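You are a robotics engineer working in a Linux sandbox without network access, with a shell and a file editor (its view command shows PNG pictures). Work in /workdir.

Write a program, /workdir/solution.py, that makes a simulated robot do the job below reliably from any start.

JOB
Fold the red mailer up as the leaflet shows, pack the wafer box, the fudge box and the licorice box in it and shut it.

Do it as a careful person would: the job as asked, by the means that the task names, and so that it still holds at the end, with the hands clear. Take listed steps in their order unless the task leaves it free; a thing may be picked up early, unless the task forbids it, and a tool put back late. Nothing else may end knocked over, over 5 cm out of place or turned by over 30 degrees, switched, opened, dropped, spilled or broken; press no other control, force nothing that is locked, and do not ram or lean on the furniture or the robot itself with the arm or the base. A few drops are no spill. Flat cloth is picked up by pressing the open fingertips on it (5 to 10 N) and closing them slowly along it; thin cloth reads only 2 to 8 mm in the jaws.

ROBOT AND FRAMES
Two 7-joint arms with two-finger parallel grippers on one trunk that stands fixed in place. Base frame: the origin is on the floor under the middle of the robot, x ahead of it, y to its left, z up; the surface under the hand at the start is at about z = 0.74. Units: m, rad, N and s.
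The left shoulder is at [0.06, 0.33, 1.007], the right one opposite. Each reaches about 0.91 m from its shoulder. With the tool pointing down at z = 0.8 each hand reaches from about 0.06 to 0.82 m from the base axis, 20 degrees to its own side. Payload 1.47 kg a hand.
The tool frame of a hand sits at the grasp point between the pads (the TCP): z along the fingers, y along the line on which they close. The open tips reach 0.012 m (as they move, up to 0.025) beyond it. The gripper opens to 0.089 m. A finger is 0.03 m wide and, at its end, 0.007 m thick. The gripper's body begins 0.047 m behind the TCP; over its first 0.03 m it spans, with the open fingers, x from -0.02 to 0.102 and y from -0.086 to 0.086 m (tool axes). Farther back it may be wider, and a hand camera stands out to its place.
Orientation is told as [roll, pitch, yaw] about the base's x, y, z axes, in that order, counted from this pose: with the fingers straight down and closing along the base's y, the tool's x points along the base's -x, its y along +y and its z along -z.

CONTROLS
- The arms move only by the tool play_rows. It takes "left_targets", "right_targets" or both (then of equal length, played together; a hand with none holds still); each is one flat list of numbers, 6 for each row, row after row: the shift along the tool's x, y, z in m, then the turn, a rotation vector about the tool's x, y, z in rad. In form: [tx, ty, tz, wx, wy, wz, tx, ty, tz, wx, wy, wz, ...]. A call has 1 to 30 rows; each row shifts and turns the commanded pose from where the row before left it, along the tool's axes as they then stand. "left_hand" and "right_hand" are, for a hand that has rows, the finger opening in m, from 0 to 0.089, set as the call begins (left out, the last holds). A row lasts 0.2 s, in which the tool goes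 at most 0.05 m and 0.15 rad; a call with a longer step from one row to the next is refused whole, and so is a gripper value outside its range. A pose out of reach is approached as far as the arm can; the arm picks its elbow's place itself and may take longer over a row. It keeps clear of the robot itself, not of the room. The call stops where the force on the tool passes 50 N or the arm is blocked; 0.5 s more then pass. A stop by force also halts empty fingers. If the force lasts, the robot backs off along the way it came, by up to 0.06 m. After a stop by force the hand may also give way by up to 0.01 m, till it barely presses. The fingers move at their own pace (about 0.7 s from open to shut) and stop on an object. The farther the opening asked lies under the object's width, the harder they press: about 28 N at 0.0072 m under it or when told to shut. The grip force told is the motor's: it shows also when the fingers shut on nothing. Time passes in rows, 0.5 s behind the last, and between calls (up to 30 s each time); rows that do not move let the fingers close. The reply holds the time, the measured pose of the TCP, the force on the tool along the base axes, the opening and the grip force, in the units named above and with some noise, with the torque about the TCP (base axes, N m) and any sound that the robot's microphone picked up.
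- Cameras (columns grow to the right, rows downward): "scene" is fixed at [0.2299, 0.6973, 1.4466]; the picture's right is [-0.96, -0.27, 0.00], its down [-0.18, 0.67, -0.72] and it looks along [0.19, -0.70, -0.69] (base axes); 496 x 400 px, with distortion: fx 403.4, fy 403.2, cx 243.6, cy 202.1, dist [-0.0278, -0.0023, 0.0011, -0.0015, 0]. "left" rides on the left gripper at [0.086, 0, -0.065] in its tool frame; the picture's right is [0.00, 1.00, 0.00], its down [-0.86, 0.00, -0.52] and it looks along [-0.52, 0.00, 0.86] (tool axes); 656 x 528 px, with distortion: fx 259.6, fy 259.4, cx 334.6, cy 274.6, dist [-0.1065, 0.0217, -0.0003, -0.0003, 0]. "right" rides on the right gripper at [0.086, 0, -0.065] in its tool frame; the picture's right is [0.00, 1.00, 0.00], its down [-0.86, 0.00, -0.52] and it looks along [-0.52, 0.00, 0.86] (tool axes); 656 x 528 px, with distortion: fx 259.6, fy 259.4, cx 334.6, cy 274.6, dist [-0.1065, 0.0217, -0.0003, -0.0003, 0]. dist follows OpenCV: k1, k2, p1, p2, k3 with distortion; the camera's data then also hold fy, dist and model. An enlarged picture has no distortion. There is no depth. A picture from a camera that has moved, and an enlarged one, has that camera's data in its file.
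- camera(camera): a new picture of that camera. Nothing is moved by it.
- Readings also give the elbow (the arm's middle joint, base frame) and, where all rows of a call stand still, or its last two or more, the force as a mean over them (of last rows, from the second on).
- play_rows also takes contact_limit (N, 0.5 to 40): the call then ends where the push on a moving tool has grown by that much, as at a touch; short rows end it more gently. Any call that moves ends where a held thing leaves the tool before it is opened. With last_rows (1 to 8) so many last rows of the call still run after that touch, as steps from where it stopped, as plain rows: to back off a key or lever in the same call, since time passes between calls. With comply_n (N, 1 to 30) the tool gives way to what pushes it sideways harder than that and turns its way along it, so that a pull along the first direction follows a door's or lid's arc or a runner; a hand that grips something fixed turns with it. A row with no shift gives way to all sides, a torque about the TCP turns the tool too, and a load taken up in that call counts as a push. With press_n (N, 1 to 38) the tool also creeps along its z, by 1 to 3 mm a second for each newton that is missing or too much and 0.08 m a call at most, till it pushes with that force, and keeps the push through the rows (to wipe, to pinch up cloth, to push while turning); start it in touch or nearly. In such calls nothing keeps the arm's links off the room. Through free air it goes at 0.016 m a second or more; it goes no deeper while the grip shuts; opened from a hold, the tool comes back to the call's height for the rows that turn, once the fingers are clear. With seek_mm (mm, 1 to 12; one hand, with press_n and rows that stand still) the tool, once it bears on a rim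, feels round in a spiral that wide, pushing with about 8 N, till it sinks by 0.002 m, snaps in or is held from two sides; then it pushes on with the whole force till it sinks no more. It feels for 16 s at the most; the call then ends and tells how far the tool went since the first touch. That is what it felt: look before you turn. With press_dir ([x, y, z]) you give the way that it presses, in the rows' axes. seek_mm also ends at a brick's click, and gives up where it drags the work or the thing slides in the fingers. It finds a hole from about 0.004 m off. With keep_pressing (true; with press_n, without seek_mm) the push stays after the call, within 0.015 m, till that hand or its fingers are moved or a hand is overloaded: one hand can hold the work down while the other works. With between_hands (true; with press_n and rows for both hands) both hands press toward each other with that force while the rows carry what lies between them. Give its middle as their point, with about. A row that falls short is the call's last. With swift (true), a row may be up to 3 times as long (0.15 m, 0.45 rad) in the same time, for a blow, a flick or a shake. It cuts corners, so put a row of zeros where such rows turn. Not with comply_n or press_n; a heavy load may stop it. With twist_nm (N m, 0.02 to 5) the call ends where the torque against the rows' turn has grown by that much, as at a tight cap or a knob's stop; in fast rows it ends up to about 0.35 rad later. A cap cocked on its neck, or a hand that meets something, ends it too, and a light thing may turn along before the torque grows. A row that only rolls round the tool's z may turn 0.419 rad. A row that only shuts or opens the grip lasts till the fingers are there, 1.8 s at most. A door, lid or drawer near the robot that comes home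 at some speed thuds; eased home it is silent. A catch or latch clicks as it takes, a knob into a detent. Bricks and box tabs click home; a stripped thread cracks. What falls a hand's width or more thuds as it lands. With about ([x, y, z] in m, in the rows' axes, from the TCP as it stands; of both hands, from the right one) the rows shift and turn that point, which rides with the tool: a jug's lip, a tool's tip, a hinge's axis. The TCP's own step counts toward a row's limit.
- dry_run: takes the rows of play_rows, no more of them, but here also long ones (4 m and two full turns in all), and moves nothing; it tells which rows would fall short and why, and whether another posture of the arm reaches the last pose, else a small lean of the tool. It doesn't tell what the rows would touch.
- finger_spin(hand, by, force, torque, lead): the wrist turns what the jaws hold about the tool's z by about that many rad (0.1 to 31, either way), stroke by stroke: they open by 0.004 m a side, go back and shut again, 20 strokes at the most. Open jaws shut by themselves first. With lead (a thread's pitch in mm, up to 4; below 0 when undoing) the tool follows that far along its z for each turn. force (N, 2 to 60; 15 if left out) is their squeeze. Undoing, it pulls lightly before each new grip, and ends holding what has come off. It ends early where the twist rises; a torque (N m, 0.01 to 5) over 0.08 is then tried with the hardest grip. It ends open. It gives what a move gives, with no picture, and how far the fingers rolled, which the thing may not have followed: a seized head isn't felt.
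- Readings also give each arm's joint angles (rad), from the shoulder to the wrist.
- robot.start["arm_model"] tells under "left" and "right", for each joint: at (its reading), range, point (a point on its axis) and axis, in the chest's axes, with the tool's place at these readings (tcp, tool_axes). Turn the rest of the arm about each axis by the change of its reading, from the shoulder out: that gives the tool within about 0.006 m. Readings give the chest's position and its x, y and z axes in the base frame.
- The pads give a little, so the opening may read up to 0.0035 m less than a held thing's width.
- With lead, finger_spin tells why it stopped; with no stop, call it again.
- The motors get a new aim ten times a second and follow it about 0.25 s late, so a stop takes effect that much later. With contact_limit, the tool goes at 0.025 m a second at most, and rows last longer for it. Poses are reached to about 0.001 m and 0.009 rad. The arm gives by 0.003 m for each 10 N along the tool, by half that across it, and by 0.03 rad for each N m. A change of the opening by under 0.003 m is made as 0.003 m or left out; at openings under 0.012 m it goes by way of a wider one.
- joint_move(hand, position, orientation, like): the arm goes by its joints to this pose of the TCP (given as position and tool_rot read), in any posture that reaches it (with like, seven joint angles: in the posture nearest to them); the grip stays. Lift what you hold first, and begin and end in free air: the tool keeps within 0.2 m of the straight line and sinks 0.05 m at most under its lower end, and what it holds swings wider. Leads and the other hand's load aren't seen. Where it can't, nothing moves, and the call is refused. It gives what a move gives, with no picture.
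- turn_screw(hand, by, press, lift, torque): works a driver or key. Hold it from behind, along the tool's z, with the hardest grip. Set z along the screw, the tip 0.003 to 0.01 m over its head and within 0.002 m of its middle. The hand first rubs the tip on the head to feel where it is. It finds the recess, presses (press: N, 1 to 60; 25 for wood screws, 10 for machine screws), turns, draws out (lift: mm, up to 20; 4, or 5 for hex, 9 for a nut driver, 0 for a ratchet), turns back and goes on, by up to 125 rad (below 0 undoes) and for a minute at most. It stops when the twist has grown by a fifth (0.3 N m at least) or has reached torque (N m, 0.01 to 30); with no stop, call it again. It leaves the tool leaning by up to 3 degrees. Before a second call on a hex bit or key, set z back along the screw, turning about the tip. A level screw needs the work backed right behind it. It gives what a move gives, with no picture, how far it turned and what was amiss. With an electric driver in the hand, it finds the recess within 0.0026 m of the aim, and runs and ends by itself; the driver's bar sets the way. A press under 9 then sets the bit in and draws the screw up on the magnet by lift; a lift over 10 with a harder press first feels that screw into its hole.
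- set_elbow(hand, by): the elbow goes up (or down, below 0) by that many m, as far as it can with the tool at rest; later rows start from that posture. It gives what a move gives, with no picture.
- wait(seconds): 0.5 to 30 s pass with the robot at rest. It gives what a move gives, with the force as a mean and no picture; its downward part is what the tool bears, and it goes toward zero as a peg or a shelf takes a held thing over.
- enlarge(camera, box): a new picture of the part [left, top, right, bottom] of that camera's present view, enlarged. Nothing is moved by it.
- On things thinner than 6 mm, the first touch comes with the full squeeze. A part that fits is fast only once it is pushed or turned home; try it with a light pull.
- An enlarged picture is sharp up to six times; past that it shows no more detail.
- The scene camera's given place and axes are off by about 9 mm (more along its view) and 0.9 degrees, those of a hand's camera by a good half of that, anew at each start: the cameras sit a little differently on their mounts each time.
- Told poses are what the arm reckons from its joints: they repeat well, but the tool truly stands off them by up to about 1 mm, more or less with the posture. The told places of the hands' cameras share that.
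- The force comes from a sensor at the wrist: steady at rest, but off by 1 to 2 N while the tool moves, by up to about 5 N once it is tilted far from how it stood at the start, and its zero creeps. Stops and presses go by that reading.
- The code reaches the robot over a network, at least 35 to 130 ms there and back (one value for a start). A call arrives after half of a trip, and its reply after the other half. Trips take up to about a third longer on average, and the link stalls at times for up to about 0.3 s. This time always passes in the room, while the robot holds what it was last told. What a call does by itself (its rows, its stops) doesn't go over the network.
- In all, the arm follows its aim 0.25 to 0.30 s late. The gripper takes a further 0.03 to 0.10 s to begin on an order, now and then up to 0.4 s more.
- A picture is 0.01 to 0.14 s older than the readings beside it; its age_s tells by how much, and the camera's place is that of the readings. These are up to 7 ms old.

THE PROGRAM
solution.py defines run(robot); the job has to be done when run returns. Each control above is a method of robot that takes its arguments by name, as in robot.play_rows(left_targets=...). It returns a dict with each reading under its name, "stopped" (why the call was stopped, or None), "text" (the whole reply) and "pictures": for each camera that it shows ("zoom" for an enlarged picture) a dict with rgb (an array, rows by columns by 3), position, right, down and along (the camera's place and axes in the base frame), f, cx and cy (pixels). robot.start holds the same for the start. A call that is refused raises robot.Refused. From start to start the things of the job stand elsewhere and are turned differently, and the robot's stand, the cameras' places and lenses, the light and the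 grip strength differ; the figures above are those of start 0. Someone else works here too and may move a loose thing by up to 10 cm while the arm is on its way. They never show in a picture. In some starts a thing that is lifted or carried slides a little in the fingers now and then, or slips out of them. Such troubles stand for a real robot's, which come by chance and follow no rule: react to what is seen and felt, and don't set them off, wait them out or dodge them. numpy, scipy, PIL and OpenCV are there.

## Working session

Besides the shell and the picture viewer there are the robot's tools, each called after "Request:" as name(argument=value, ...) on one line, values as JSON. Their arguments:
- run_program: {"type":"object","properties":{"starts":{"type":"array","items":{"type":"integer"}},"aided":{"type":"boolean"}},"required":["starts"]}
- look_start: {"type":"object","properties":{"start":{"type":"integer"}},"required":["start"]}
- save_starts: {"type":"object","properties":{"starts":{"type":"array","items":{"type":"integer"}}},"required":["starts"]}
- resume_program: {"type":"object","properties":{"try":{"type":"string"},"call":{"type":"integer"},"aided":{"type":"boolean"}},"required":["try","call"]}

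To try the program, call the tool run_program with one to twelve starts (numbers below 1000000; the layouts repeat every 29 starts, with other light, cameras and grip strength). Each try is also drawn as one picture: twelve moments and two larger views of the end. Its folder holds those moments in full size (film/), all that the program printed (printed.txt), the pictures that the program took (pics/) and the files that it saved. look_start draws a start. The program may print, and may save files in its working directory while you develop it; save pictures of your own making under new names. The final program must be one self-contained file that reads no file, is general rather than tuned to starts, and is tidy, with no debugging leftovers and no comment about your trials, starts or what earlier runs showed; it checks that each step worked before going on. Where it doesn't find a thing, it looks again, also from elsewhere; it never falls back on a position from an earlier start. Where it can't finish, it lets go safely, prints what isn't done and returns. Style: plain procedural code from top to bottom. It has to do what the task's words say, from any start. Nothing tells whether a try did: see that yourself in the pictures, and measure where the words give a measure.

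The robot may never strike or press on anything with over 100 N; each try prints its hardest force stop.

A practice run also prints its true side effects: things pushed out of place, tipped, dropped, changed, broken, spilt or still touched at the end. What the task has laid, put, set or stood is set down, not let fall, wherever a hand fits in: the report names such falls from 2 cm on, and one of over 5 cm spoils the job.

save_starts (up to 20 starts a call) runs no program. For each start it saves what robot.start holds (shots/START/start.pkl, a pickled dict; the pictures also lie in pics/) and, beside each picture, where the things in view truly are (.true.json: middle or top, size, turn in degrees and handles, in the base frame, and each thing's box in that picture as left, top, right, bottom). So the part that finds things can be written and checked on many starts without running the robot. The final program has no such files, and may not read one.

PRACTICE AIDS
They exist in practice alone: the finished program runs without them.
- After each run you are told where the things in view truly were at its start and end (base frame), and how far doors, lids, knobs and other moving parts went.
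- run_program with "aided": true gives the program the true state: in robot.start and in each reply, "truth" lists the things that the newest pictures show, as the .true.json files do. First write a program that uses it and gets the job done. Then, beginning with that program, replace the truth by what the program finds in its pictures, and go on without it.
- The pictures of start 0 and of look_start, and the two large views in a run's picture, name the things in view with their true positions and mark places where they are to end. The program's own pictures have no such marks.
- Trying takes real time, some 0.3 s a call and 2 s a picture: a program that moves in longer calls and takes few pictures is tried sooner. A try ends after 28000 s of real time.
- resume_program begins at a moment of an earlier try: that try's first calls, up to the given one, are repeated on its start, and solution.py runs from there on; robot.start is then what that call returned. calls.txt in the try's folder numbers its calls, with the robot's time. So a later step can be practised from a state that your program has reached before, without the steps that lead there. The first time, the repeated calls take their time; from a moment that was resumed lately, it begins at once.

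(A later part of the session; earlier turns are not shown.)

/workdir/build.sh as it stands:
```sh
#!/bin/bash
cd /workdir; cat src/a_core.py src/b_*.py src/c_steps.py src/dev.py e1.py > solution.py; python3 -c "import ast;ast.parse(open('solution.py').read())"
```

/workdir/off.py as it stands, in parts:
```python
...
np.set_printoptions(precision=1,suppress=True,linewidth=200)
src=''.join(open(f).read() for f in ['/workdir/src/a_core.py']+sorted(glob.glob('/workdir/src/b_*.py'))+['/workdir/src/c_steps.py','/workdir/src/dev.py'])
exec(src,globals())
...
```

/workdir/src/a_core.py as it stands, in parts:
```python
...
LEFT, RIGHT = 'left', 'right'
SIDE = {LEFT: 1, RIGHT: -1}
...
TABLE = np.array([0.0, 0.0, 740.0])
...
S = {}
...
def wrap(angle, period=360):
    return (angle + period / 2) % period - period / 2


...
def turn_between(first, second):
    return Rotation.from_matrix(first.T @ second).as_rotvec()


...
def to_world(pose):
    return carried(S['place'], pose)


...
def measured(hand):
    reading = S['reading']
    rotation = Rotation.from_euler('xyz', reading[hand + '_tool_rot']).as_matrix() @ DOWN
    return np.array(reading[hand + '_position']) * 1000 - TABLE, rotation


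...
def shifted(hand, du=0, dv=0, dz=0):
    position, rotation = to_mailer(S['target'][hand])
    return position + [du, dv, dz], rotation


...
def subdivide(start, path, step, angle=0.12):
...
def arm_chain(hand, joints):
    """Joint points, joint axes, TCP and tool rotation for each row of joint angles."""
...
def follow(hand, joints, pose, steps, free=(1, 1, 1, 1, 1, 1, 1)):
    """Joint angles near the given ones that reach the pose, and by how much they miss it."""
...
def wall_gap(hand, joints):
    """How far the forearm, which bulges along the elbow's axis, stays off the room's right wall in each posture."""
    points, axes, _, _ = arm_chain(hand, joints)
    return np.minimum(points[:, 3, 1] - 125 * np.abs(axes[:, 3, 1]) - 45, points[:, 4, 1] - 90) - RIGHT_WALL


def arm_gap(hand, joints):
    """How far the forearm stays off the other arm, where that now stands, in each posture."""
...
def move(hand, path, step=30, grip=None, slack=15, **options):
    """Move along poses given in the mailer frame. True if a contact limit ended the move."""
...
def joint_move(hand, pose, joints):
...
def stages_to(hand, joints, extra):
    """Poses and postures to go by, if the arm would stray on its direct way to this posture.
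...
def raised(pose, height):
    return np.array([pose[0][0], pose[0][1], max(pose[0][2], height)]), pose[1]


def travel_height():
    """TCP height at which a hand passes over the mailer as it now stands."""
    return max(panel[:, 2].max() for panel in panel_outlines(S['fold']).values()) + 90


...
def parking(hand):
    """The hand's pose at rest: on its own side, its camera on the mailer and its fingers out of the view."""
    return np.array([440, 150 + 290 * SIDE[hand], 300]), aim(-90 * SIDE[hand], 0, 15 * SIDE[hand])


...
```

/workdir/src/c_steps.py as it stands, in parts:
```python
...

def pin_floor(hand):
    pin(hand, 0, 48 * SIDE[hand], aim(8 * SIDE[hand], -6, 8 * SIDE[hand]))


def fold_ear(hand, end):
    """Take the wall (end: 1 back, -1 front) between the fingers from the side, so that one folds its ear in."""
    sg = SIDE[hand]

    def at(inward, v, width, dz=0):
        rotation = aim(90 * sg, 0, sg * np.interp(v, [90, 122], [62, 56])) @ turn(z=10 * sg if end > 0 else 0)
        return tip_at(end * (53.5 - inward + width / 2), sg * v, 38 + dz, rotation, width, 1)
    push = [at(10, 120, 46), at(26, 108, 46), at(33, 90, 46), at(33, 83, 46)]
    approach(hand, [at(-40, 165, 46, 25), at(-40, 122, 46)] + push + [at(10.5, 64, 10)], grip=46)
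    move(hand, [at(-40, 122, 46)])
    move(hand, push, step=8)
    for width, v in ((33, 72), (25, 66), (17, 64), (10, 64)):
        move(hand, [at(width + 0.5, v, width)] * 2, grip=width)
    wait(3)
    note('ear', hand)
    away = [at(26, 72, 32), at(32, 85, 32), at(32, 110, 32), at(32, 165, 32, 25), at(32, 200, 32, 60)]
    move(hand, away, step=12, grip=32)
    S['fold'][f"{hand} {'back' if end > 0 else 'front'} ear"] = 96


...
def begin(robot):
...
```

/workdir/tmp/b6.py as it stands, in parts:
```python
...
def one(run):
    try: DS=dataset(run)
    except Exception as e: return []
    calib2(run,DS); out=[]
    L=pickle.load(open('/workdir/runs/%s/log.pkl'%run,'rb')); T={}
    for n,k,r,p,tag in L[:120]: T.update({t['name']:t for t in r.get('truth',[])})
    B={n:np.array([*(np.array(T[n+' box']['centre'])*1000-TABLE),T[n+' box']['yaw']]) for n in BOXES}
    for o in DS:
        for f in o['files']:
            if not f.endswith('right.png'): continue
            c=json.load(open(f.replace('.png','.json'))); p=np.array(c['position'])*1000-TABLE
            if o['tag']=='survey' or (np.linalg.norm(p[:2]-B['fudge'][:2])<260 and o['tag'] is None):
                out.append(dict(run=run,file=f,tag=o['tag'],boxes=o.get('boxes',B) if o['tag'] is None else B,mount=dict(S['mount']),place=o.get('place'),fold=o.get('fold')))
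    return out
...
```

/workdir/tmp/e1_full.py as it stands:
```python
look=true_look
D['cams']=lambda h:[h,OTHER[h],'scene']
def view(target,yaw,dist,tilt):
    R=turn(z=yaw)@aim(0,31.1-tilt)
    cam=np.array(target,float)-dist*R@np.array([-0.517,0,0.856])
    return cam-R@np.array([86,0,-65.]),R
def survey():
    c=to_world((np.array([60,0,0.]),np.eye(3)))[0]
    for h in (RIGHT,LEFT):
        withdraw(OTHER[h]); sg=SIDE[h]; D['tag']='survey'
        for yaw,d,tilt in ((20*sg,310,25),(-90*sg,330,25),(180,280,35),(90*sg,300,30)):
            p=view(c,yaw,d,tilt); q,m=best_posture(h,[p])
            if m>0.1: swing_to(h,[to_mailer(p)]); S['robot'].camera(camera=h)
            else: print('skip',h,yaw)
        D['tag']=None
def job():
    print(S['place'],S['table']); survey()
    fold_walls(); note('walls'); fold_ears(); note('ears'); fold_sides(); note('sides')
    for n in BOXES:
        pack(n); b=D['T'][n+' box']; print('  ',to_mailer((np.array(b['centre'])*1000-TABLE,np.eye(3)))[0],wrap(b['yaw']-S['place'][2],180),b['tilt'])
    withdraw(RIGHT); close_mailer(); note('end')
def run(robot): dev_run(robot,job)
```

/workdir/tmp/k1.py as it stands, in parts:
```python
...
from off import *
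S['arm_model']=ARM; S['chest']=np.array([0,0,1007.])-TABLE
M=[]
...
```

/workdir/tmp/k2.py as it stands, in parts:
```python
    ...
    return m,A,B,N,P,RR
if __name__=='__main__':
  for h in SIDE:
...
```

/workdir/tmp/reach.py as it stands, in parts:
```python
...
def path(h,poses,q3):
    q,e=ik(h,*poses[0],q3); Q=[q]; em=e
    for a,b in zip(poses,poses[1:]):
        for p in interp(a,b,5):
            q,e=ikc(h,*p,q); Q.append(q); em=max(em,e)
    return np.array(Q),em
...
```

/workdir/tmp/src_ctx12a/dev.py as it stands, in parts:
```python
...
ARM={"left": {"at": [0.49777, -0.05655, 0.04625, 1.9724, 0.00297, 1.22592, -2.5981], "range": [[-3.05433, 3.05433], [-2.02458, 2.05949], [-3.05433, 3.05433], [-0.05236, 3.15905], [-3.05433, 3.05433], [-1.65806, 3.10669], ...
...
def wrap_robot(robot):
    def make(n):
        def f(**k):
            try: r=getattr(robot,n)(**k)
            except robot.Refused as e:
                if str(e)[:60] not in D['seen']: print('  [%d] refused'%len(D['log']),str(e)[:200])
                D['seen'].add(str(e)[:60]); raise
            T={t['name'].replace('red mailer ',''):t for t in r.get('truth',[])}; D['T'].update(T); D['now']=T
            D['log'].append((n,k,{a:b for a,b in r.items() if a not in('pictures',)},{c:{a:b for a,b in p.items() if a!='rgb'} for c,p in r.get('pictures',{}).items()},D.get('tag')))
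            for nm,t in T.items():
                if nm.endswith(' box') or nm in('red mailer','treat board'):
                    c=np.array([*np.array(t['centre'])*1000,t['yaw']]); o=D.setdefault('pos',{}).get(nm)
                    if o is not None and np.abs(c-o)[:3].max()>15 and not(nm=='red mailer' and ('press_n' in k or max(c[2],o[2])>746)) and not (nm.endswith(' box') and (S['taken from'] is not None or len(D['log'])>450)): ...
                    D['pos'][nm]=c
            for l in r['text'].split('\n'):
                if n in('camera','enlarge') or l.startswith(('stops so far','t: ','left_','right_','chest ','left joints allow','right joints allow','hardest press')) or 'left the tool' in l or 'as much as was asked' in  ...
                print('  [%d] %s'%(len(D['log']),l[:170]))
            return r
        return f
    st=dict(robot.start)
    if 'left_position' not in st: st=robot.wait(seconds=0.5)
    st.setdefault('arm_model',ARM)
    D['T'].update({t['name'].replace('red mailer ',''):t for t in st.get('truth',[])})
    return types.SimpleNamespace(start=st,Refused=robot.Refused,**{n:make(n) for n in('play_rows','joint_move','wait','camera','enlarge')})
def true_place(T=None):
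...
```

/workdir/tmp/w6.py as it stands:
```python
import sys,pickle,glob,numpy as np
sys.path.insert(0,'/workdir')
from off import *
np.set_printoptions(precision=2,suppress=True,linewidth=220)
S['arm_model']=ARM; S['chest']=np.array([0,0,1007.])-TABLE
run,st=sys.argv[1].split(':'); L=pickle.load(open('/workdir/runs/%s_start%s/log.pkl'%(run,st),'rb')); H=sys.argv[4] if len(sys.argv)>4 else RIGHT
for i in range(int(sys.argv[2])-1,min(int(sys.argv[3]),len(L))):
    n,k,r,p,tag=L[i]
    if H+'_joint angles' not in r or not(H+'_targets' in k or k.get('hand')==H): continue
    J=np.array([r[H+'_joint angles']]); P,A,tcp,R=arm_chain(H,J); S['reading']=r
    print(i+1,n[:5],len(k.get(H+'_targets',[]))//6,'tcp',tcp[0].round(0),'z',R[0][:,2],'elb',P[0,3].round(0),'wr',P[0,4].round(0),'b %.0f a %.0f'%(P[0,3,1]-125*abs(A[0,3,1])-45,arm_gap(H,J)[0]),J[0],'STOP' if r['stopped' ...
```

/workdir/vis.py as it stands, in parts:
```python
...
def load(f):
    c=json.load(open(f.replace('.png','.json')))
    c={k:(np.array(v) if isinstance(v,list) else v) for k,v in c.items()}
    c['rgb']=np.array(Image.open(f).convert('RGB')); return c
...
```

```bash
cd /workdir && cat > tmp/k3.py <<'E'
import sys,pickle,glob,numpy as np
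sys.path.insert(0,'/workdir')
import off
from off import *
np.set_printoptions(precision=2,suppress=True,linewidth=220)
S['arm_model']=ARM; S['chest']=np.array([0,0,1007.])-TABLE; S['target']={}
def cands(hand,path,top=8):
    wrist = path[0][0] - 247 * path[0][1][:, 2] - arm_chain(hand, np.zeros((1, 7)))[0][0, 0]
    heading = -SIDE[hand] * np.arctan2(wrist[1], wrist[0])
    start = np.array([[heading - 0.6 * elbow, 0.2, elbow, 2.0, roll, 0.9, spin] for elbow in np.linspace(-1.5, 1.5, 11) for roll in (-1.2, 0, 1.2) for spin in (-2, 0, 2)])
    start, _ = follow(hand, start, path[0], 50, free=(1, 1, 0, 1, 1, 1, 1)); start[:, ::2] = wrap(start[:, ::2], 2 * np.pi)
    joints=start; terms=[]; travel=0; low, high = np.transpose(S['arm_model'][hand]['range'])
    for pose in path[:1] + subdivide(path[0], path[1:], 40, 0.2):
        before=joints; joints,miss=follow(hand,joints,pose,4); e=arm_chain(hand,joints)[0][:,3]
        terms.append([2*(joints-low).min(1),2*(high-joints).min(1),joints[:,3]-.4,3.1-joints[:,3],2.6-joints[:,5],(e[:,2]-300)/200,(SIDE[hand]*e[:,1]-20)/200,arm_gap(hand,joints)/100,wall_gap(hand,joints)/100,0.7-miss/10])
        travel=np.maximum(travel,np.abs(joints-before).max(1))
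    t=np.min(terms,0).T; s=t.min(1)-0.08*abs(start[:,2])-0.5*travel; seen=[]
    for k in np.argsort(-s):
        if any(np.abs(start[k]-x).max()<0.05 for x in seen): continue
        seen.append(start[k]); print('  ',start[k],'-> %s'%joints[k],'s %.2f trav %.2f'%(s[k],travel[k]),'lo hi str fold j6 elbz elby arm wall miss'.split()[t[k].argmin()],'%.2f wall %.2f'%(t[k].min(),t[k,8]))
        if len(seen)>=top: break
class Done(Exception): pass
def grab(hand,path,grip=0):
    h=travel_height(); cands(hand,[to_world(p) for p in [raised(path[0],h)]+path+[raised(path[-1],h)]]); raise Done
off.__dict__.update(approach=grab,pin_floor=lambda h:None,slide_for_sides=lambda:None)
if __name__=='__main__':
  for run,c,place,f,a in (('098_start79',227,(463,189,-9),fold_ear,(RIGHT,-1)),('098_start162',361,(471,244,-15),raise_side,(RIGHT,))):
    L=pickle.load(open('/workdir/runs/%s/log.pkl'%run,'rb')); S['reading']=L[c-1][2]; S['place']=np.array(place,float); S['fold'].update(front=87,back=86)
    try: f(*a)
    except Done: print()
E
python tmp/k3.py
```

```text
   [-1.24 -0.27  1.5   2.33 -1.6  -1.15  1.  ] -> [-1.76 -0.29  2.14  2.07 -1.49 -1.    1.09] s -0.09 trav 0.44 wall 0.25 wall 0.25
   [ 0.06 -0.21  0.3   2.4  -1.8  -0.89  1.19] -> [-0.07  0.2   0.59  2.07 -1.71 -0.69  1.11] s -0.12 trav 0.25 wall 0.03 wall 0.03
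   [-0.8  -1.47  0.9   2.66  1.93  1.9  -1.55] -> [-1.   -1.35  1.16  2.37  2.22  1.75 -1.54] s -0.22 trav 0.14 elbz -0.08 wall 2.16
   [ 0.39 -0.2   0.    2.39 -1.85 -0.83  1.22] -> [ 0.33  0.17  0.16  2.07 -1.65 -0.77  1.09] s -0.24 trav 0.23 wall -0.13 wall -0.13
   [-1.19 -0.92  1.2   2.4  -1.35 -1.69  1.18] -> [-1.48 -0.7   1.66  2.04 -1.25 -1.39  1.2 ] s -0.28 trav 0.15 lo -0.11 wall 1.63
   [ 0.71 -0.2  -0.3   2.39 -1.9  -0.77  1.25] -> [ 0.69  0.17 -0.23  2.07 -1.6  -0.83  1.08] s -0.42 trav 0.24 wall -0.28 wall -0.28
   [ 0.42 -0.63  0.3   2.64  1.37  0.73 -1.62] -> [ 0.35 -0.17  0.41  2.29  1.59  0.6  -1.87] s -0.43 trav 0.19 wall -0.31 wall -0.31
   [-0.01 -0.76  0.6   2.63  1.51  1.01 -1.65] -> [-0.46 -0.39  1.1   2.3   1.73  0.88 -1.84] s -0.50 trav 0.37 lo -0.27 wall 0.21

   [-1.22 -1.06  1.2   1.67  0.97  1.85 -1.24] -> [-0.9  -1.04  1.    2.16  1.25  1.61 -1.4 ] s -0.13 trav 0.23 elbz 0.08 wall 2.26
   [ 1.07  0.04 -0.3   1.76 -0.01  1.38 -0.54] -> [ 0.03 -0.39  0.56  2.24  0.6   0.97 -1.  ] s -0.19 trav 0.76 lo 0.21 wall 0.27
   [ 1.36  0.04 -0.6   1.76  0.    1.38 -0.55] -> [ 0.46 -0.34  0.19  2.26  0.42  0.9  -0.87] s -0.41 trav 0.58 wall -0.07 wall -0.07
   [-0.58  0.25  1.5   1.75 -0.26  1.41 -0.34] -> [ 0.34  0.15  0.31  1.63 -2.88 -1.04  2.37] s -0.53 trav 0.68 wall -0.07 wall -0.07
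   [ 1.65  0.05 -0.9   1.76  0.02  1.38 -0.56] -> [ 0.73 -0.33 -0.04  2.27  0.31  0.87 -0.79] s -0.58 trav 0.55 wall -0.23 wall -0.23
   [ 1.93  0.09 -1.2   1.76  0.06  1.38 -0.59] -> [ 0.87 -0.34 -0.17  2.27  0.25  0.86 -0.74] s -0.71 trav 0.58 wall -0.32 wall -0.32
   [-0.38  0.09  1.2   1.76 -0.1   1.39 -0.46] -> [ 0.18  0.16  0.49  1.63 -2.93 -1.03  2.41] s -0.75 trav 0.75 wall -0.28 wall -0.28
   [ 2.13  0.24 -1.5   1.75  0.22  1.4  -0.72] -> [ 0.96 -0.34 -0.24  2.27  0.21  0.85 -0.71] s -0.79 trav 0.60 wall -0.37 wall -0.37
```

```bash
cd /workdir && cp e1.py tmp/e1_full.py && sed -i "s/for n in('play_rows','joint_move','wait','camera','enlarge')/for n in('play_rows','joint_move','wait','camera','enlarge','set_elbow','dry_run')/" src/dev.py && cat > e1.py <<'E'
def run(robot):
    begin(wrap_robot(robot)); R=S['robot']
    np.set_printoptions(precision=2)
    def show(t):
        J=np.array([S['reading']['right_joint angles']]); P=arm_chain(RIGHT,J)[0]
        p,r=measured(RIGHT); print(t,'t %.1f'%S['reading']['t'],'off',(p-S['target'][RIGHT][0]).round(1),np.degrees(turn_between(r,S['target'][RIGHT][1])).round(1),'elbow',P[0,3].round(0),'gap',wall_gap(RIGHT,J).round(0),J[0])
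    joint_move(LEFT,parking(LEFT),[-0.41,-0.21,0,2.02,0.24,1.44,1.11])
    for q,dz in (([-0.65,-0.34,0.92,2.42,-1.66,-1.1,1.12],-200),([-0.95,0.17,1.49,2.0,0.51,0.68,-0.63],-120)):
        _,_,p,r=arm_chain(RIGHT,np.array([q])); 
        for pose,stage in stages_to(RIGHT,np.array(q),1): joint_move(RIGHT,pose,stage)
        joint_move(RIGHT,(p[0],r[0]),q); show('start')
        move(RIGHT,[shifted(RIGHT,dz=dz)]); show('down')
        for by in (0.02,0.1,0.1):
            S['reading']=R.set_elbow(hand='right',by=by); show('elbow %s'%by)
        move(RIGHT,[shifted(RIGHT,dz=-dz)]); show('up')
    print(robot.dry_run(right_targets=[0,0,0.02,0,0,0]*3))
E
./build.sh; python tmp/w6.py 098:162 440 484; python tmp/w6.py 098:162 455 466 left
```

```text
441 play_ 10 tcp [408.  42.  64.] z [-0.01 -0.04 -1.  ] elb [ 134. -183.  515.] wr [351.   5. 313.] b -310 a 105 [ 1.24  0.42 -0.44  2.03  0.23  0.77 -0.65] 
442 play_ 9 tcp [415.  65.  51.] z [-0.01 -0.04 -1.  ] elb [ 139. -162.  500.] wr [357.  27. 300.] b -287 a 91 [ 1.25  0.51 -0.43  1.95  0.27  0.78 -0.66] 
443 play_ 19 tcp [410.  78.  38.] z [ 0.22  0.84 -0.5 ] elb [ 199. -231.  511.] wr [344. -87. 225.] b -371 a 208 [ 0.58  0.43  0.13  2.31  2.34  0.7  -2.87] 
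444 play_ 12 tcp [432. 195. 101.] z [ 0.22  0.86 -0.46] elb [ 196. -200.  498.] wr [355.  23. 277.] b -325 a 108 [ 0.71  0.51  0.19  1.97  2.34  0.48 -2.71] 
446 play_ 12 tcp [389.  30. 215.] z [ 0.11  0.41 -0.91] elb [  59. -314.  564.] wr [294. -97. 419.] b -449 a 169 [ 0.48 -0.15  0.29  2.36  0.48  0.59 -0.91] 
447 play_ 4 tcp [390.  31. 311.] z [ 0.11  0.41 -0.9 ] elb [  33. -328.  563.] wr [ 298. -104.  512.] b -467 a 173 [ 0.45 -0.25  0.27  2.18  0.41  0.87 -0.81] 
448 joint 0 tcp [ 441. -140.  300.] z [-0.    0.26 -0.97] elb [  16. -239.  547.] wr [ 365. -202.  539.] b -401 a 238 [-0.71 -0.43  0.87  2.11  0.61  1.34  1.54] 
449 play_ 4 tcp [ 440. -140.  300.] z [ 0.    0.26 -0.96] elb [  14. -238.  547.] wr [ 364. -202.  539.] b -401 a 238 [-0.71 -0.44  0.87  2.11  0.61  1.34  1.54] 
465 play_ 1 tcp [ 440. -140.  309.] z [ 0.    0.26 -0.97] elb [  14. -239.  547.] wr [ 364. -203.  548.] b -402 a 240 [-0.7  -0.44  0.86  2.09  0.61  1.36  1.55] 
466 joint 0 tcp [ 455. -115.  353.] z [ 0.14  0.05 -0.99] elb [  16. -257.  552.] wr [ 347. -145.  586.] b -417 a 207 [-0.54 -0.37  0.87  1.94  0.29  1.3   1.6 ] 
467 joint 0 tcp [449. -88. 339.] z [ 0.2  -0.15 -0.97] elb [  34. -272.  558.] wr [335. -92. 571.] b -422 a 165 [-0.41 -0.27  0.96  1.91 -0.01  1.29  1.65] 
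468 joint 0 tcp [446. -46. 339.] z [ 0.35 -0.25 -0.9 ] elb [  52. -279.  560.] wr [310. -41. 559.] b -415 a 122 [-0.31 -0.16  1.06  1.88 -0.3   1.27  1.68] 
469 joint 0 tcp [439.  15. 350.] z [ 0.55 -0.24 -0.8 ] elb [  76. -285.  561.] wr [274.   5. 549.] b -400 a 80 [-0.15 -0.05  1.13  1.85 -0.62  1.25  1.72] 
470 joint 0 tcp [463.  24. 503.] z [ 0.78 -0.19 -0.59] elb [  44. -280.  560.] wr [242.   1. 635.] b -399 a 100 [-0.17 -0.16  1.1   1.65 -0.75  1.24  1.73] 
471 joint 0 tcp [460.  34. 496.] z [ 0.8  -0.18 -0.57] elb [  49. -280.  560.] wr [238.   9. 626.] b -395 a 91 [-0.17 -0.14  1.14  1.66 -0.81  1.24  1.74] 
472 joint 0 tcp [458.  45. 488.] z [ 0.81 -0.17 -0.56] elb [  55. -280.  560.] wr [236.  16. 617.] b -392 a 83 [-0.17 -0.12  1.17  1.68 -0.85  1.24  1.74] 
473 joint 0 tcp [454.  57. 480.] z [ 0.82 -0.15 -0.55] elb [  64. -282.  561.] wr [233.  22. 608.] b -389 a 76 [-0.09 -0.07  1.15  1.69 -0.92  1.24  1.75] 
474 play_ 1 tcp [454.  57. 481.] z [ 0.82 -0.15 -0.55] elb [  63. -282.  561.] wr [233.  22. 609.] b -389 a 77 [-0.09 -0.08  1.15  1.69 -0.92  1.24  1.75] 
475 joint 0 tcp [466.  -6. 446.] z [ 0.66 -0.25 -0.71] elb [  47. -280.  560.] wr [267. -10. 610.] b -405 a 103 [-0.21 -0.16  1.08  1.73 -0.62  1.26  1.71] 
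476 joint 0 tcp [466. -58. 410.] z [ 0.47 -0.25 -0.84] elb [  29. -271.  557.] wr [297. -48. 604.] b -412 a 132 [-0.35 -0.26  1.03  1.79 -0.31  1.27  1.67] 
477 joint 0 tcp [459. -97. 374.] z [ 0.28 -0.16 -0.95] elb [  19. -261.  554.] wr [325. -94. 595.] b -413 a 166 [-0.47 -0.34  0.96  1.87 -0.01  1.29  1.62] 
478 joint 0 tcp [ 451. -121.  341.] z [ 0.12  0.02 -0.99] elb [  14. -249.  550.] wr [ 348. -144.  576.] b -408 a 203 [-0.59 -0.4   0.91  1.97  0.31  1.31  1.58] 
479 joint 0 tcp [ 441. -140.  300.] z [ 0.    0.26 -0.96] elb [  15. -238.  547.] wr [ 365. -202.  538.] b -401 a 238 [-0.71 -0.44  0.87  2.11  0.62  1.33  1.54] 
456 play_ 1 tcp [439. 441. 310.] z [-0.   -0.26 -0.97] elb [ 52. 326. 565.] wr [372. 471. 557.] b 167 a 383 [-0.43 -0.21  0.    2.02  0.24  1.44  1.1 ] 
457 joint 0 tcp [482. 333. 309.] z [ 0.06 -0.16 -0.99] elb [ 83. 187. 527.] wr [401. 333. 554.] b 43 a 241 [-1.41 -0.58  1.02  2.03  0.66  1.48  2.48] 
461 play_ 9 tcp [482. 332.  79.] z [ 0.06 -0.16 -0.99] elb [143. 205. 524.] wr [410. 321. 327.] b 48 a 254 [-1.81 -0.47  1.73  2.4   0.91  0.84  2.29] 
462 play_ 2 tcp [482. 332.  35.] z [ 0.06 -0.16 -0.99] elb [173. 195. 507.] wr [416. 315. 284.] b 41 a 242 [-1.99 -0.55  1.94  2.39  1.06  0.78  2.19] 
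463 play_ 6 tcp [482. 332.  28.] z [ 0.06 -0.16 -0.99] elb [177. 193. 504.] wr [417. 314. 278.] b 39 a 239 [-2.   -0.56  1.97  2.39  1.09  0.78  2.17] 
464 play_ 8 tcp [483. 332.  27.] z [ 0.06 -0.16 -0.98] elb [179. 192. 502.] wr [419. 315. 277.] b 39 a 238 [-2.02 -0.57  1.98  2.38  1.09  0.79  2.16] 
```

Request:
run_program(starts=[79], aided=true)

```text
start 79: the program ran to its end; ended at 34 s after 22 calls; force stops 0; side effects: none; picture: runs/099_start79/film.png
truly, at the start (base frame, m): red mailer middle [0.356, 0.216, 0.741], turned -83.0 degrees; wafer box middle [0.407, -0.263, 0.758], turned 130.0 degrees; red mailer inside top [0.36, 0.217, 0.743], turned -83.0 degrees; fudge box middle [0.467, -0.202, 0.759], turned 135.0 degrees; licorice box middle [0.527, -0.142, 0.758], turned 140.0 degrees; red mailer right back ear middle [0.45, 0.114, 0.741], turned to 0.0 degrees (shut 90.0, open 0.0); red mailer back wall middle [0.438, 0.226, 0.741], turned to -0.0 degrees (shut 90.0, open 0.0); red mailer right outer wall middle [0.37, 0.092, 0.741], turned to -0.0 degrees (shut 90.0, open 0.0); red mailer right lid wing middle [0.531, 0.13, 0.741], turned to 0.0 degrees (shut 90.0, open 0.0); red mailer right wall top middle [0.374, 0.057, 0.741], turned to -0.0 degrees (shut 90.0, open 0.0); red mailer lid middle [0.519, 0.235, 0.741], turned to -0.0 degrees (shut 90.0, open 0.0); red mailer right inner wall middle [0.378, 0.024, 0.741], turned to -0.0 degrees (shut 90.0, open 0.0); red mailer right front ear middle [0.288, 0.095, 0.741], turned to -0.0 degrees (shut 90.0, open 0.0); red mailer front wall middle [0.274, 0.207, 0.741], turned to 0.0 degrees (shut 90.0, open 0.0); treat board middle [0.467, -0.202, 0.744], turned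 135.0 degrees; red mailer tuck flap middle [0.596, 0.244, 0.741], turned to -0.0 degrees (shut 90.0, open 0.0)
truly, at the end (base frame, m): red mailer middle [0.356, 0.216, 0.741], turned -83.0 degrees; wafer box middle [0.407, -0.263, 0.758], turned 130.0 degrees; red mailer inside top [0.36, 0.217, 0.743], turned -83.0 degrees; fudge box middle [0.467, -0.202, 0.759], turned 135.0 degrees; licorice box middle [0.527, -0.142, 0.758], turned 140.0 degrees; red mailer left back ear middle [0.424, 0.337, 0.741], turned to 0.0 degrees (shut 90.0, open 0.0); red mailer left inner wall middle [0.334, 0.409, 0.741], turned to -0.0 degrees (shut 90.0, open 0.0); red mailer left wall top middle [0.338, 0.375, 0.741], turned to -0.0 degrees (shut 90.0, open 0.0); red mailer left lid wing middle [0.507, 0.339, 0.741], turned to 0.0 degrees (shut 90.0, open 0.0); red mailer left outer wall middle [0.342, 0.34, 0.741], turned to -0.0 degrees (shut 90.0, open 0.0); red mailer right lid wing middle [0.531, 0.13, 0.741], turned to 0.0 degrees (shut 90.0, open 0.0); red mailer right back ear middle [0.45, 0.114, 0.741], turned to 0.0 degrees (shut 90.0, open 0.0); red mailer right inner wall middle [0.378, 0.024, 0.741], turned to -0.0 degrees (shut 90.0, open 0.0); red mailer right wall top middle [0.374, 0.057, 0.741], turned to -0.0 degrees (shut 90.0, open 0.0); red mailer right outer wall middle [0.37, 0.092, 0.741], turned to -0.0 degrees (shut 90.0, open 0.0); red mailer back wall middle [0.438, 0.226, 0.741], turned to -0.0 degrees (shut 90.0, open 0.0)
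truly, parts that move: red mailer right back ear turns from 90 (shut) to 0 (open) degrees: 0 at the start, 0 to 0 on the way, 0 at the end; red mailer back wall turns from 90 (shut) to 0 (open) degrees: -0 at the start, -0 to -0 on the way, -0 at the end; red mailer right outer wall turns from 90 (shut) to 0 (open) degrees: -0 at the start, -0 to -0 on the way, -0 at the end; red mailer right lid wing turns from 90 (shut) to 0 (open) degrees: 0 at the start, 0 to 0 on the way, 0 at the end; red mailer right wall top turns from 90 (shut) to 0 (open) degrees: -0 at the start, -0 to -0 on the way, -0 at the end; red mailer lid turns from 90 (shut) to 0 (open) degrees: -0 at the start, -0 to -0 on the way, -0 at the end; red mailer right inner wall turns from 90 (shut) to 0 (open) degrees: -0 at the start, -0 to -0 on the way, -0 at the end; red mailer right front ear turns from 90 (shut) to 0 (open) degrees: -0 at the start, -0 to -0 on the way, -0 at the end
'yaw': 135.0, 'tilt': 0, 'foot_top_z': [0.749, 0.769]}, {'name': 'licorice box', 'centre': [0.527, -0.142, 0.758], 'size': [0.06, 0.04, 0.018], 'yaw': 140.0, 'tilt': 0, 'foot_top_z': [0.749, 0.767]}, {'name': 'red mailer left back ear', 'centre': [0.424, 0.337, 0.741], 'handles': [[0.418, 0.353, 0.741]], 'moves': 'turns', 'axis': [0.99, 0.11, 0.0], 'pivot': [0.429, 0.315, 0.741], 'now': 0.0, 'shut_open': [90.0, 0.0]}, {'name': 'red mailer left inner wall', 'centre': [0.334, 0.409, 0.741], 'handles': [[0.331, 0.432, 0.741]], 'moves': 'turns', 'axis': [0.99, 0.11, 0.0], 'pivot': [0.337, 0.378, 0.741], 'now': -0.0, 'shut_open': [90.0, 0.0]}, {'name': 'red mailer left wall top', 'centre': [0.338, 0.375, 0.741], 'moves': 'turns', 'axis': [0.99, 0.11, 0.0], 'pivot': [0.338, 0.371, 0.741], 'now': -0.0, 'shut_open': [90.0, 0.0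]}, {'name': 'red mailer left lid wing', 'centre': [0.507, 0.339, 0.741], 'handles': [[0.514, 0.363, 0.741]], 'moves': 'turns', 'axis': [0.99, 0.11, 0.0], 'pivot': [0.508, 0.316, 0.741], 'now': 0.0, 'shut_open': [90.0, 0.0]}, {'name': 'red mailer left outer wall', 'centre': [0.342, 0.34, 0.741], 'moves': 'turns', 'axis': [0.99, 0.11, 0.0], 'pivot': [0.345, 0.309, 0.741], 'now': -0.0, 'shut_open': [90.0, 0.0]}, {'name': 'red mailer right lid wing', 'centre': [0.531, 0.13, 0.741], 'handles': [[0.543, 0.109, 0.741]], 'moves': 'turns', 'axis': [-0.99, -0.11, 0.0], 'pivot': [0.527, 0.153, 0.741], 'now': 0.0, 'shut_open': [90.0, 0.0]}, {'name': 'red mailer right back ear', 'centre': [0.45, 0.114, 0.741], 'handles': [[0.448, 0.096, 0.741]], 'moves': 'turns', 'axis': [-0.99, -0.11, 0.0], 'pivot': [0.449, 0.136, 0.741], 'now': 0.0, 'shut_open': [90.0, 0.0]}, {'name': 'red mailer right inner wall', 'centre': [0.378, 0.024, 0.741], 'handles': [[0.381, 0.0, 0.741]], 'moves': 'turns', 'axis': [-0.99, -0.11, 0.0], 'pivot': [0.374, 0.054, 0.741], 'now': -0.0, 'shut_open': [90.0, 0.0]}, {'name': 'red mailer right wall top', 'centre': [0.374, 0.057, 0.741], 'moves': 'turns', 'axis': [-0.99, -0.11, 0.0], 'pivot': [0.374, 0.061, 0.741], 'now': -0.0, 'shut_open': [90.0, 0.0]}, {'name': 'red mailer right outer wall', 'centre': [0.37, 0.092, 0.741], 'moves': 'turns', 'axis': [-0.99, -0.11, 0.0], 'pivot': [0.366, 0.123, 0.741], 'now': -0.0, 'shut_open': [90.0, 0.0]}, {'name': 'red mailer back wall', 'centre': [0.438, 0.226, 0.741], 'moves': 'turns', 'axis': [0.11, -0.99, 0.0], 'pivot': [0.407, 0.222, 0.741], 'now': -0.0, 'shut_open': [90.0, 0.0]}], 'pictures': {}}
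```

```bash
cd /workdir && cut -c1-330 runs/099_start79/printed.txt | head -30; python - <<'E'
import pickle
L=pickle.load(open('/workdir/runs/098_start162/log.pkl','rb'))
import numpy as np
for c in range(465,480):
    n,k,r,p,tag=L[c-1]
    if n=='joint_move': print(c,np.round(k['position'],3),np.round(k['like'],2))
E
python tmp/lg.py 098:162 405 456 | grep " M\[" | cut -c1-200
```

```text
start t 13.5 off [0. 0. 0.] [0. 0. 0.] elbow [  33. -264.  556.] gap [54.] [-0.59 -0.32  0.87  2.43 -1.67 -1.07  1.12]
down t 15.7 off [-0.4 -0.6 -0.7] [-0.2  0.2  0.3] elbow [ 232. -353.  509.] gap [-29.] [-0.34  0.48  0.75  2.79 -0.89 -0.72 -0.26]
elbow 0.02 t 16.7 off [-0.1 -0.8 -0.4] [0.1 0.3 0.2] elbow [ 226. -334.  514.] gap [-12.] [-0.21  0.44  0.62  2.78 -0.93 -0.77 -0.19]
  [9] right hand out of reach, approached as far as the arm can: row 1
elbow 0.1 t 17.8 off [-0.2 -0.8 -0.2] [0.  0.2 0.2] elbow [ 215. -301.  520.] gap [19.] [ 0.07  0.39  0.35  2.76 -0.98 -0.86 -0.07]
  [10] right hand out of reach, approached as far as the arm can: row 1
elbow 0.1 t 18.7 off [-0.2 -0.9 -0.2] [0.  0.2 0.2] elbow [ 215. -302.  520.] gap [19.] [ 0.07  0.39  0.35  2.76 -0.98 -0.86 -0.07]
up t 20.7 off [-0.2  0.1 -0.7] [0.1 0.3 0.2] elbow [  48. -311.  564.] gap [7.] [-0.03 -0.21  0.38  2.41 -1.78 -0.91  1.16]
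start t 27.6 off [0. 0. 0.] [0. 0. 0.] elbow [ 134. -343.  555.] gap [-14.] [-0.95  0.17  1.49  2.    0.51  0.68 -0.63]
down t 29.2 off [-0.9  0.6 -0.3] [-0.1  0.   0.1] elbow [ 198. -368.  528.] gap [-32.] [-0.62  0.41  1.2   2.17  0.38  0.34 -0.67]
elbow 0.02 t 30.4 off [-0.7  0.4 -0. ] [-0.1  0.   0.1] elbow [ 171. -319.  543.] gap [10.] [-0.24  0.24  0.8   2.13  0.79  0.45 -0.95]
  [19] right hand out of reach, approached as far as the arm can: row 1
elbow 0.1 t 31.4 off [-0.9  0.4 -0.4] [-0.1  0.   0.1] elbow [ 171. -319.  543.] gap [10.] [-0.25  0.24  0.8   2.13  0.78  0.45 -0.95]
  [20] right hand out of reach, approached as far as the arm can: row 1
elbow 0.1 t 32.2 off [-0.9  0.4 -0.4] [-0.1  0.   0.1] elbow [ 171. -319.  543.] gap [10.] [-0.25  0.24  0.8   2.13  0.78  0.45 -0.95]
up t 33.6 off [-0.5 -0.5 -0.7] [ 0.   0.1 -0. ] elbow [ 115. -309.  559.] gap [15.] [-0.28  0.03  0.76  1.98  0.71  0.76 -0.76]
{'stopped': None, 'text': 'every row is in reach', 'every row is in reach': '', 'truth': [{'name': 'red mailer', 'centre': [0.356, 0.216, 0.741], 'size': [0.186, 0.103, 0.003], 'yaw': -83.0, 'tilt': 0, 'foot_top_z': [0.74, 0.743]}, {'name': 'wafer box', 'centre': [0.407, -0.263, 0.758], 'size': [0.095, 0.044, 0.018], 'yaw': 130.
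466 [ 0.455 -0.115  1.094] [-0.57 -0.39  0.89  1.94  0.31  1.31  1.59]
467 [ 0.448 -0.089  1.08 ] [-0.43 -0.28  0.97  1.91  0.    1.29  1.63]
468 [ 0.446 -0.047  1.08 ] [-0.29 -0.17  1.05  1.88 -0.31  1.27  1.67]
469 [0.439 0.014 1.09 ] [-0.16 -0.06  1.12  1.85 -0.61  1.25  1.72]
470 [0.462 0.023 1.245] [-0.16 -0.17  1.09  1.65 -0.75  1.24  1.73]
471 [0.46  0.034 1.236] [-0.14 -0.14  1.11  1.67 -0.81  1.24  1.74]
472 [0.457 0.045 1.228] [-0.11 -0.11  1.12  1.68 -0.86  1.24  1.74]
473 [0.453 0.057 1.221] [-0.09 -0.08  1.14  1.69 -0.92  1.24  1.75]
475 [ 0.466 -0.006  1.186] [-0.23 -0.18  1.09  1.73 -0.61  1.26  1.7 ]
476 [ 0.466 -0.058  1.15 ] [-0.36 -0.27  1.03  1.79 -0.3   1.27  1.66]
477 [ 0.459 -0.096  1.114] [-0.49 -0.35  0.98  1.87  0.01  1.29  1.61]
478 [ 0.451 -0.122  1.081] [-0.62 -0.41  0.93  1.96  0.32  1.32  1.57]
479 [ 0.44 -0.14  1.04] [-0.75 -0.46  0.9   2.11  0.63  1.36  1.52]
405 play_ r n16 c3 tip[  -0.7 -242.2    0.8] F[ 0. -0.  0.] w0 M[464.  249.  -11.6] back=86 lbe=95 lo=47 rbe=98 front=86 rfe=97 lfe=96 ri=4 li=36 
410 play_ r n10  tip[ -13.  -196.6   36.8] F[-0. -1.  3.] w0 M[465.  251.  -11.1]  
412 play_ l n10  tip[ -1.7  30.2 285.6] F[ 0.  1. -0.] w0 M[469.  265.  -11.8] ro=3 rt=2 ri=31 
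413 joint l n0  tip[-63.5 155.9 276.7] F[ 0.  0. -0.] w0 M[470.  268.  -11.9]  
415 play_ r n10  tip[ -12.6 -213.6   81.4] F[-0. -0.  4.] w0 M[470. 270. -12.]  
417 play_ r n14 c5 tip[ -12.2 -215.    89.9] F[-0. -0.  4.] w0 M[471.  285.  -14.2]  
418 play_ r n9  tip[  87.1 -207.5  293.7] F[-1.  0.  4.] w0 M[471.  282.  -14.2] ri=28 
```

```bash
cd /workdir && cat > tmp/k4.py <<'E'
from k3 import *
import off
exec(src[src.index('def pin_floor'):src.index('def fold_ear(')],off.__dict__)
L=pickle.load(open('/workdir/runs/098_start162/log.pkl','rb')); S['reading']=L[455][2]; S['fold'].update(front=87,back=86)
for place in ((471,284,-14),(471,244,-15),(463,189,-9),(500,170,0),(480,215,-5)):
    S['place']=np.array(place,float); print(place)
    try: off.pin_floor(LEFT)
    except Done: pass
E
cd tmp && sed -i 's/def cands(hand,path,top=8)/def cands(hand,path,top=5)/' k3.py && python k4.py; cd ..; cat mock.py | head -60; cat tmp/m1.py
```

```text
(471, 284, -14)
   [-1.55 -0.54  1.2   2.01  0.68  1.43  2.44] -> [-1.37 -0.55  1.    2.04  0.64  1.46  2.5 ] s 0.51 trav 0.19 miss 0.70 wall 5.10
   [ 1.5  -0.84 -1.2   2.02 -0.66  1.39 -2.71] -> [ 1.42 -0.83 -1.08  2.04 -0.6   1.44 -2.74] s 0.47 trav 0.13 lo 0.63 wall 8.00
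   [-1.66 -0.68  1.2   1.97  0.8   1.54  2.38] -> [-1.52 -0.68  1.05  2.02  0.75  1.55  2.41] s 0.44 trav 0.14 elby 0.60 wall 4.85
   [-1.49 -0.44  1.2   2.    0.6   1.37  2.52] -> [-1.27 -0.48  0.95  2.05  0.56  1.41  2.56] s 0.43 trav 0.31 fold 0.68 wall 5.24
   [-0.44 -0.26  0.3   2.07  0.26  1.28  2.82] -> [-0.46 -0.26  0.32  2.07  0.26  1.28  2.82] s 0.38 trav 0.12 hi 0.47 wall 6.15
(471, 244, -15)
   [-1.46 -0.56  1.2   2.01  0.69  1.43  2.51] -> [-1.29 -0.57  1.01  2.04  0.65  1.45  2.57] s 0.51 trav 0.19 miss 0.70 wall 5.02
   [-1.42 -0.49  1.2   2.01  0.64  1.38  2.56] -> [-1.21 -0.51  0.97  2.05  0.6   1.41  2.62] s 0.47 trav 0.24 fold 0.69 wall 5.13
   [ 1.52 -0.7  -1.2   2.04 -0.53  1.33 -2.71] -> [ 1.41 -0.7  -1.06  2.06 -0.49  1.35 -2.76] s 0.42 trav 0.16 lo 0.60 wall 7.60
   [-1.39 -0.42  1.2   1.99  0.58  1.35  2.62] -> [-1.15 -0.47  0.93  2.05  0.56  1.39  2.65] s 0.40 trav 0.36 fold 0.67 wall 5.22
   [ 1.48 -0.64 -1.2   2.05 -0.48  1.28 -2.75] -> [ 1.35 -0.65 -1.05  2.07 -0.43  1.32 -2.8 ] s 0.31 trav 0.18 lo 0.50 wall 7.57
(463, 189, -9)
   [ 1.71 -0.85 -1.2   2.06 -0.73  1.34 -2.35] -> [ 1.61 -0.85 -1.04  2.09 -0.65  1.41 -2.4 ] s 0.49 trav 0.16 fold 0.66 wall 7.20
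   [ 1.7  -0.77 -1.2   2.03 -0.63  1.32 -2.43] -> [ 1.55 -0.78 -1.03  2.1  -0.58  1.36 -2.45] s 0.47 trav 0.17 fold 0.65 wall 7.17
   [ 1.61 -0.67 -1.2   2.08 -0.55  1.24 -2.46] -> [ 1.46 -0.69 -1.    2.11 -0.49  1.31 -2.52] s 0.44 trav 0.19 fold 0.63 wall 7.12
   [ 1.74 -0.9  -1.2   2.05 -0.77  1.38 -2.31] -> [ 1.65 -0.9  -1.04  2.09 -0.69  1.44 -2.36] s 0.40 trav 0.16 elbz 0.58 wall 7.21
   [-1.35 -0.63  1.2   2.04  0.75  1.43  2.7 ] -> [-1.16 -0.66  0.98  2.09  0.71  1.45  2.76] s 0.39 trav 0.20 hi 0.59 wall 4.79
(500, 170, 0)
   [ 1.77 -0.77 -1.2   2.   -0.68  1.33 -2.23] -> [ 1.7  -0.75 -1.13  2.02 -0.63  1.35 -2.26] s 0.54 trav 0.14 miss 0.70 wall 6.96
   [ 1.67 -0.62 -1.2   2.02 -0.53  1.25 -2.32] -> [ 1.58 -0.6  -1.1   2.03 -0.48  1.26 -2.37] s 0.52 trav 0.18 miss 0.70 wall 6.89
   [ 1.64 -0.56 -1.2   2.02 -0.48  1.21 -2.37] -> [ 1.52 -0.54 -1.08  2.04 -0.42  1.24 -2.42] s 0.50 trav 0.20 miss 0.70 wall 6.87
   [ 1.61 -0.5  -1.2   2.02 -0.41  1.19 -2.42] -> [ 1.46 -0.49 -1.05  2.04 -0.36  1.21 -2.47] s 0.49 trav 0.23 miss 0.70 wall 6.81
   [ 1.8  -0.83 -1.2   1.99 -0.74  1.37 -2.19] -> [ 1.74 -0.81 -1.13  2.01 -0.69  1.39 -2.22] s 0.48 trav 0.13 elbz 0.64 wall 6.98
(480, 215, -5)
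   [ 1.64 -0.81 -1.2   2.04 -0.68  1.33 -2.39] -> [ 1.54 -0.8  -1.06  2.07 -0.62  1.38 -2.43] s 0.52 trav 0.14 fold 0.69 wall 7.39
   [ 1.64 -0.76 -1.2   2.02 -0.63  1.32 -2.43] -> [ 1.51 -0.76 -1.05  2.08 -0.58  1.36 -2.46] s 0.51 trav 0.15 fold 0.68 wall 7.37
   [ 1.57 -0.68 -1.2   2.06 -0.55  1.27 -2.46] -> [ 1.44 -0.69 -1.04  2.08 -0.51  1.31 -2.52] s 0.48 trav 0.17 fold 0.66 wall 7.33
   [-1.4  -0.6   1.2   2.03  0.73  1.41  2.72] -> [-1.23 -0.62  1.    2.06  0.69  1.43  2.79] s 0.35 trav 0.18 hi 0.53 wall 4.87
   [ 1.74 -0.95 -1.2   2.01 -0.81  1.44 -2.28] -> [ 1.65 -0.95 -1.06  2.05 -0.75  1.48 -2.32] s 0.30 trav 0.14 elbz 0.46 wall 7.44
# kinematic mock: runs the steps with a teleporting robot, records posture margins
import sys, pickle, numpy as np, time
src=''.join(open('/workdir/src/'+f).read() for f in ('a_core.py','b_model.py','c_steps.py'))
G={}; exec(src,G); globals().update({k:v for k,v in G.items() if not k.startswith('__')})
LOG=[]
class Mock:
    def __init__(s):
        s.start=pickle.load(open('/workdir/shots/4/start.pkl','rb')); s.r={k:v for k,v in s.start.items() if k!='pictures'}; s.r['text']='click'
    def setp(s,h,p,R):
        s.r=dict(s.r); s.r[h+'_position']=p; s.r[h+'_tool_rot']=Rotation.from_matrix(R@DOWN).as_euler('xyz')
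    def play_rows(s,**k):
        h='left' if 'left_targets' in k else 'right'; p=np.array(s.r[h+'_position']); R=Rotation.from_euler('xyz',s.r[h+'_tool_rot']).as_matrix()@DOWN
        rows=np.reshape(k[h+'_targets'],(-1,6))
        if 'contact_limit' in k: rows=rows[:max(1,len(rows)//2)]
        q=np.array([s.r[h+'_joint angles']]); m=9
        for r in rows:
            p=p+R@r[:3]; R=R@Rotation.from_rotvec(r[3:]).as_matrix()
            q,e=follow(h,q,(p*1000-TABLE,R),3); mm=(posture_margin(h,q)-e/10)[0]
            if mm<m: m=mm; qm=q[0]
        s.setp(h,p,R); s.r[h+'_joint angles']=q[0]; s.r['stopped']='touch' if 'contact_limit' in k else None
        if 'press_dir' in k: s.r[h+'_ft_force']=-10*R@k['press_dir']
        LOG.append((name(),h,m,qm)); return s.r
    def joint_move(s,hand,position,orientation,like):
        s.setp(hand,np.array(position),Rotation.from_euler('xyz',orientation).as_matrix()@DOWN); s.r[hand+'_joint angles']=like; return s.r
    def wait(s,seconds): return s.r
def name():
    f=sys._getframe(2); n=[]
    while f: n.append(f.f_code.co_name); f=f.f_back
    n=[x for x in n if x not in('play','move','touch','approach','set_grip','press_down','<module>','main','trial','<lambda>')]
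    return n[0] if n[0]!='pin' else 'pin:'+n[1]
G['look']=lambda *a,**k:None; G['note']=lambda *a,**k:None
def trial(place,fold,f):
    LOG.clear(); begin(Mock()); S['place']=np.array(place,float); S['fold'].update(fold); f()
    out={}
    for n,h,m,q in LOG:
        k=n+'/'+h[0]
        if k not in out or m<out[k][0]: out[k]=(m,q)
    return out
def show(tag,out,lim=0.35,q=False):
    print(tag,'min %.2f'%min(v[0] for v in out.values()),' '.join('%s=%.2f%s'%(k,v[0],np.round(v[1],1) if q else '') for k,v in out.items() if v[0]<lim),flush=True)
UP={'front':87,'back':87,'tuck':16}
import sys; sys.path.insert(0,'/workdir')
from mock import *
for x,y in ((350,130),(350,220),(450,150),(540,130),(540,200)):
    show('front %d %d'%(x,y),trial((x,y,0),{},fold_front_wall),q=True)
for x,y,a in ((340,130,0),(340,220,0),(340,220,10),(420,150,0),(450,130,0),(450,130,15),(460,200,0),(460,200,15)):
    show('back %d %d %d'%(x,y,a),trial((x,y,a),{'front':87},fold_back_wall),q=True)
for x,y,a in ((470,130,0),(470,220,0),(420,150,0),(520,150,0),(450,280,0)):
    show('ears %d %d %d'%(x,y,a),trial((x,y,a),UP,lambda:(fold_ears(),fold_sides(),close_mailer())),q=True)
```

```bash
cd /workdir && cat > tmp/k5.py <<'E'
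import sys,pickle,glob,numpy as np,collections
sys.path.insert(0,'/workdir')
from off import *
np.set_printoptions(precision=2,suppress=True,linewidth=220)
S['arm_model']=ARM; S['chest']=np.array([0,0,1007.])-TABLE
St=collections.defaultdict(list); Rt=collections.defaultdict(list)
for d in sorted(glob.glob('/workdir/runs/09[4578]_start*')):
    L=pickle.load(open(d+'/log.pkl','rb')); step='survey'; cur={}
    for i,(n,k,r,p,tag) in enumerate(L):
        if tag and not tag.startswith('carry'): step=tag.split(':')[-1] if tag.startswith('approach') else step
        if 'left_joint angles' not in r: continue
        for h in SIDE:
            if h+'_targets' in k:
                J=np.array([r[h+'_joint angles']]); P=arm_chain(h,J)[0]
                key=(d,step); 
                if h==LEFT: cur[(step,h)]=min(cur.get((step,h),999),P[0,3,1])
                else: cur[(step,h)]=min(cur.get((step,h),999),wall_gap(h,J)[0])
    for (s,h),v in cur.items(): (St if h==LEFT else Rt)[s].append(int(v))
print('left elbow y'); [print('  ',s,sorted(v)) for s,v in St.items()]
print('right gap'); [print('  ',s,sorted(v)) for s,v in Rt.items()]
E
python tmp/k5.py
```

```text
left elbow y
   survey [198, 263, 267, 267, 277, 281, 282, 283, 301, 308, 311, 318, 324, 326, 327, 327, 328, 328]
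   pin [175, 186, 272, 280, 308, 310, 311, 311, 313, 313, 313, 313, 313, 314, 314, 314, 314, 322]
   fold_front_wall [318, 318, 319, 319, 319, 320, 321, 321, 321, 321, 321, 322, 323, 323, 324, 324, 324, 326]
   start_back_wall [324, 324, 324, 325, 325, 325, 325, 326, 326, 326, 326, 326, 326, 326, 326, 327, 327, 327]
   fold_back_wall [268, 272, 275, 275, 283, 295, 296, 296, 297, 299, 299, 299, 300, 305, 325, 325, 325, 326]
   fold_ear [179, 323, 324, 324, 324, 324, 325, 325, 325, 325, 325, 326, 326, 326, 326, 326, 327, 328]
   raise_side [184, 187, 322, 323, 323, 323, 323, 324, 324, 325, 325, 325, 325, 326, 326, 326, 326]
   roll_side [293, 326, 326, 326, 326, 326, 326, 327, 327, 327, 327, 327, 327, 327, 327]
   drag_box [326]
   fold_wing [323, 324, 325, 325, 325, 326, 326, 326, 326, 327, 327, 327, 327, 327]
   fold_tuck [323, 323, 323, 323, 323, 324, 324, 324, 325, 325, 326, 326, 326, 326]
   shut_lid [260, 276, 279, 280, 290, 290, 294, 300, 302, 303, 303, 304, 304, 305]
right gap
   survey [-87, -85, -84, -42, -41, -41, -39, -32, -29, -26, -1, 2, 2, 28, 67, 73, 83, 83]
   pin [67, 73, 75, 75, 75, 76, 76, 77, 77, 77, 77, 77, 78, 78, 78, 78, 78, 79]
   fold_front_wall [78, 79, 79, 79, 79, 79, 79, 79, 79, 79, 79, 79, 80, 80, 80, 80, 80, 80]
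   start_back_wall [77, 77, 78, 78, 78, 78, 78, 78, 78, 78, 78, 79, 79, 79, 79, 79, 80, 81]
   fold_back_wall [50, 54, 54, 65, 68, 70, 78, 79, 79, 79, 79, 79, 79, 79, 79, 80, 80, 81]
   fold_ear [-49, -45, -25, 1, 1, 7, 10, 10, 10, 13, 19, 20, 22, 23, 25, 26, 28, 28]
   raise_side [-42, -35, 30, 74, 76, 76, 76, 77, 77, 78, 78, 78, 78, 79, 79, 79, 79]
   roll_side [-32, -28, -28, -20, -15, -10, 5, 10, 11, 14, 14, 16, 16, 17, 63, 107]
   drag_box [14]
   fold_wing [-42, 7, 16, 23, 28, 30, 37, 43, 46, 48, 52, 53, 56, 73]
   fold_tuck [64, 66, 66, 67, 68, 69, 69, 69, 70, 70, 72, 76, 78, 78]
   shut_lid [79, 79, 79, 79, 79, 79, 79, 79, 80, 80, 80, 80, 80, 80]
```

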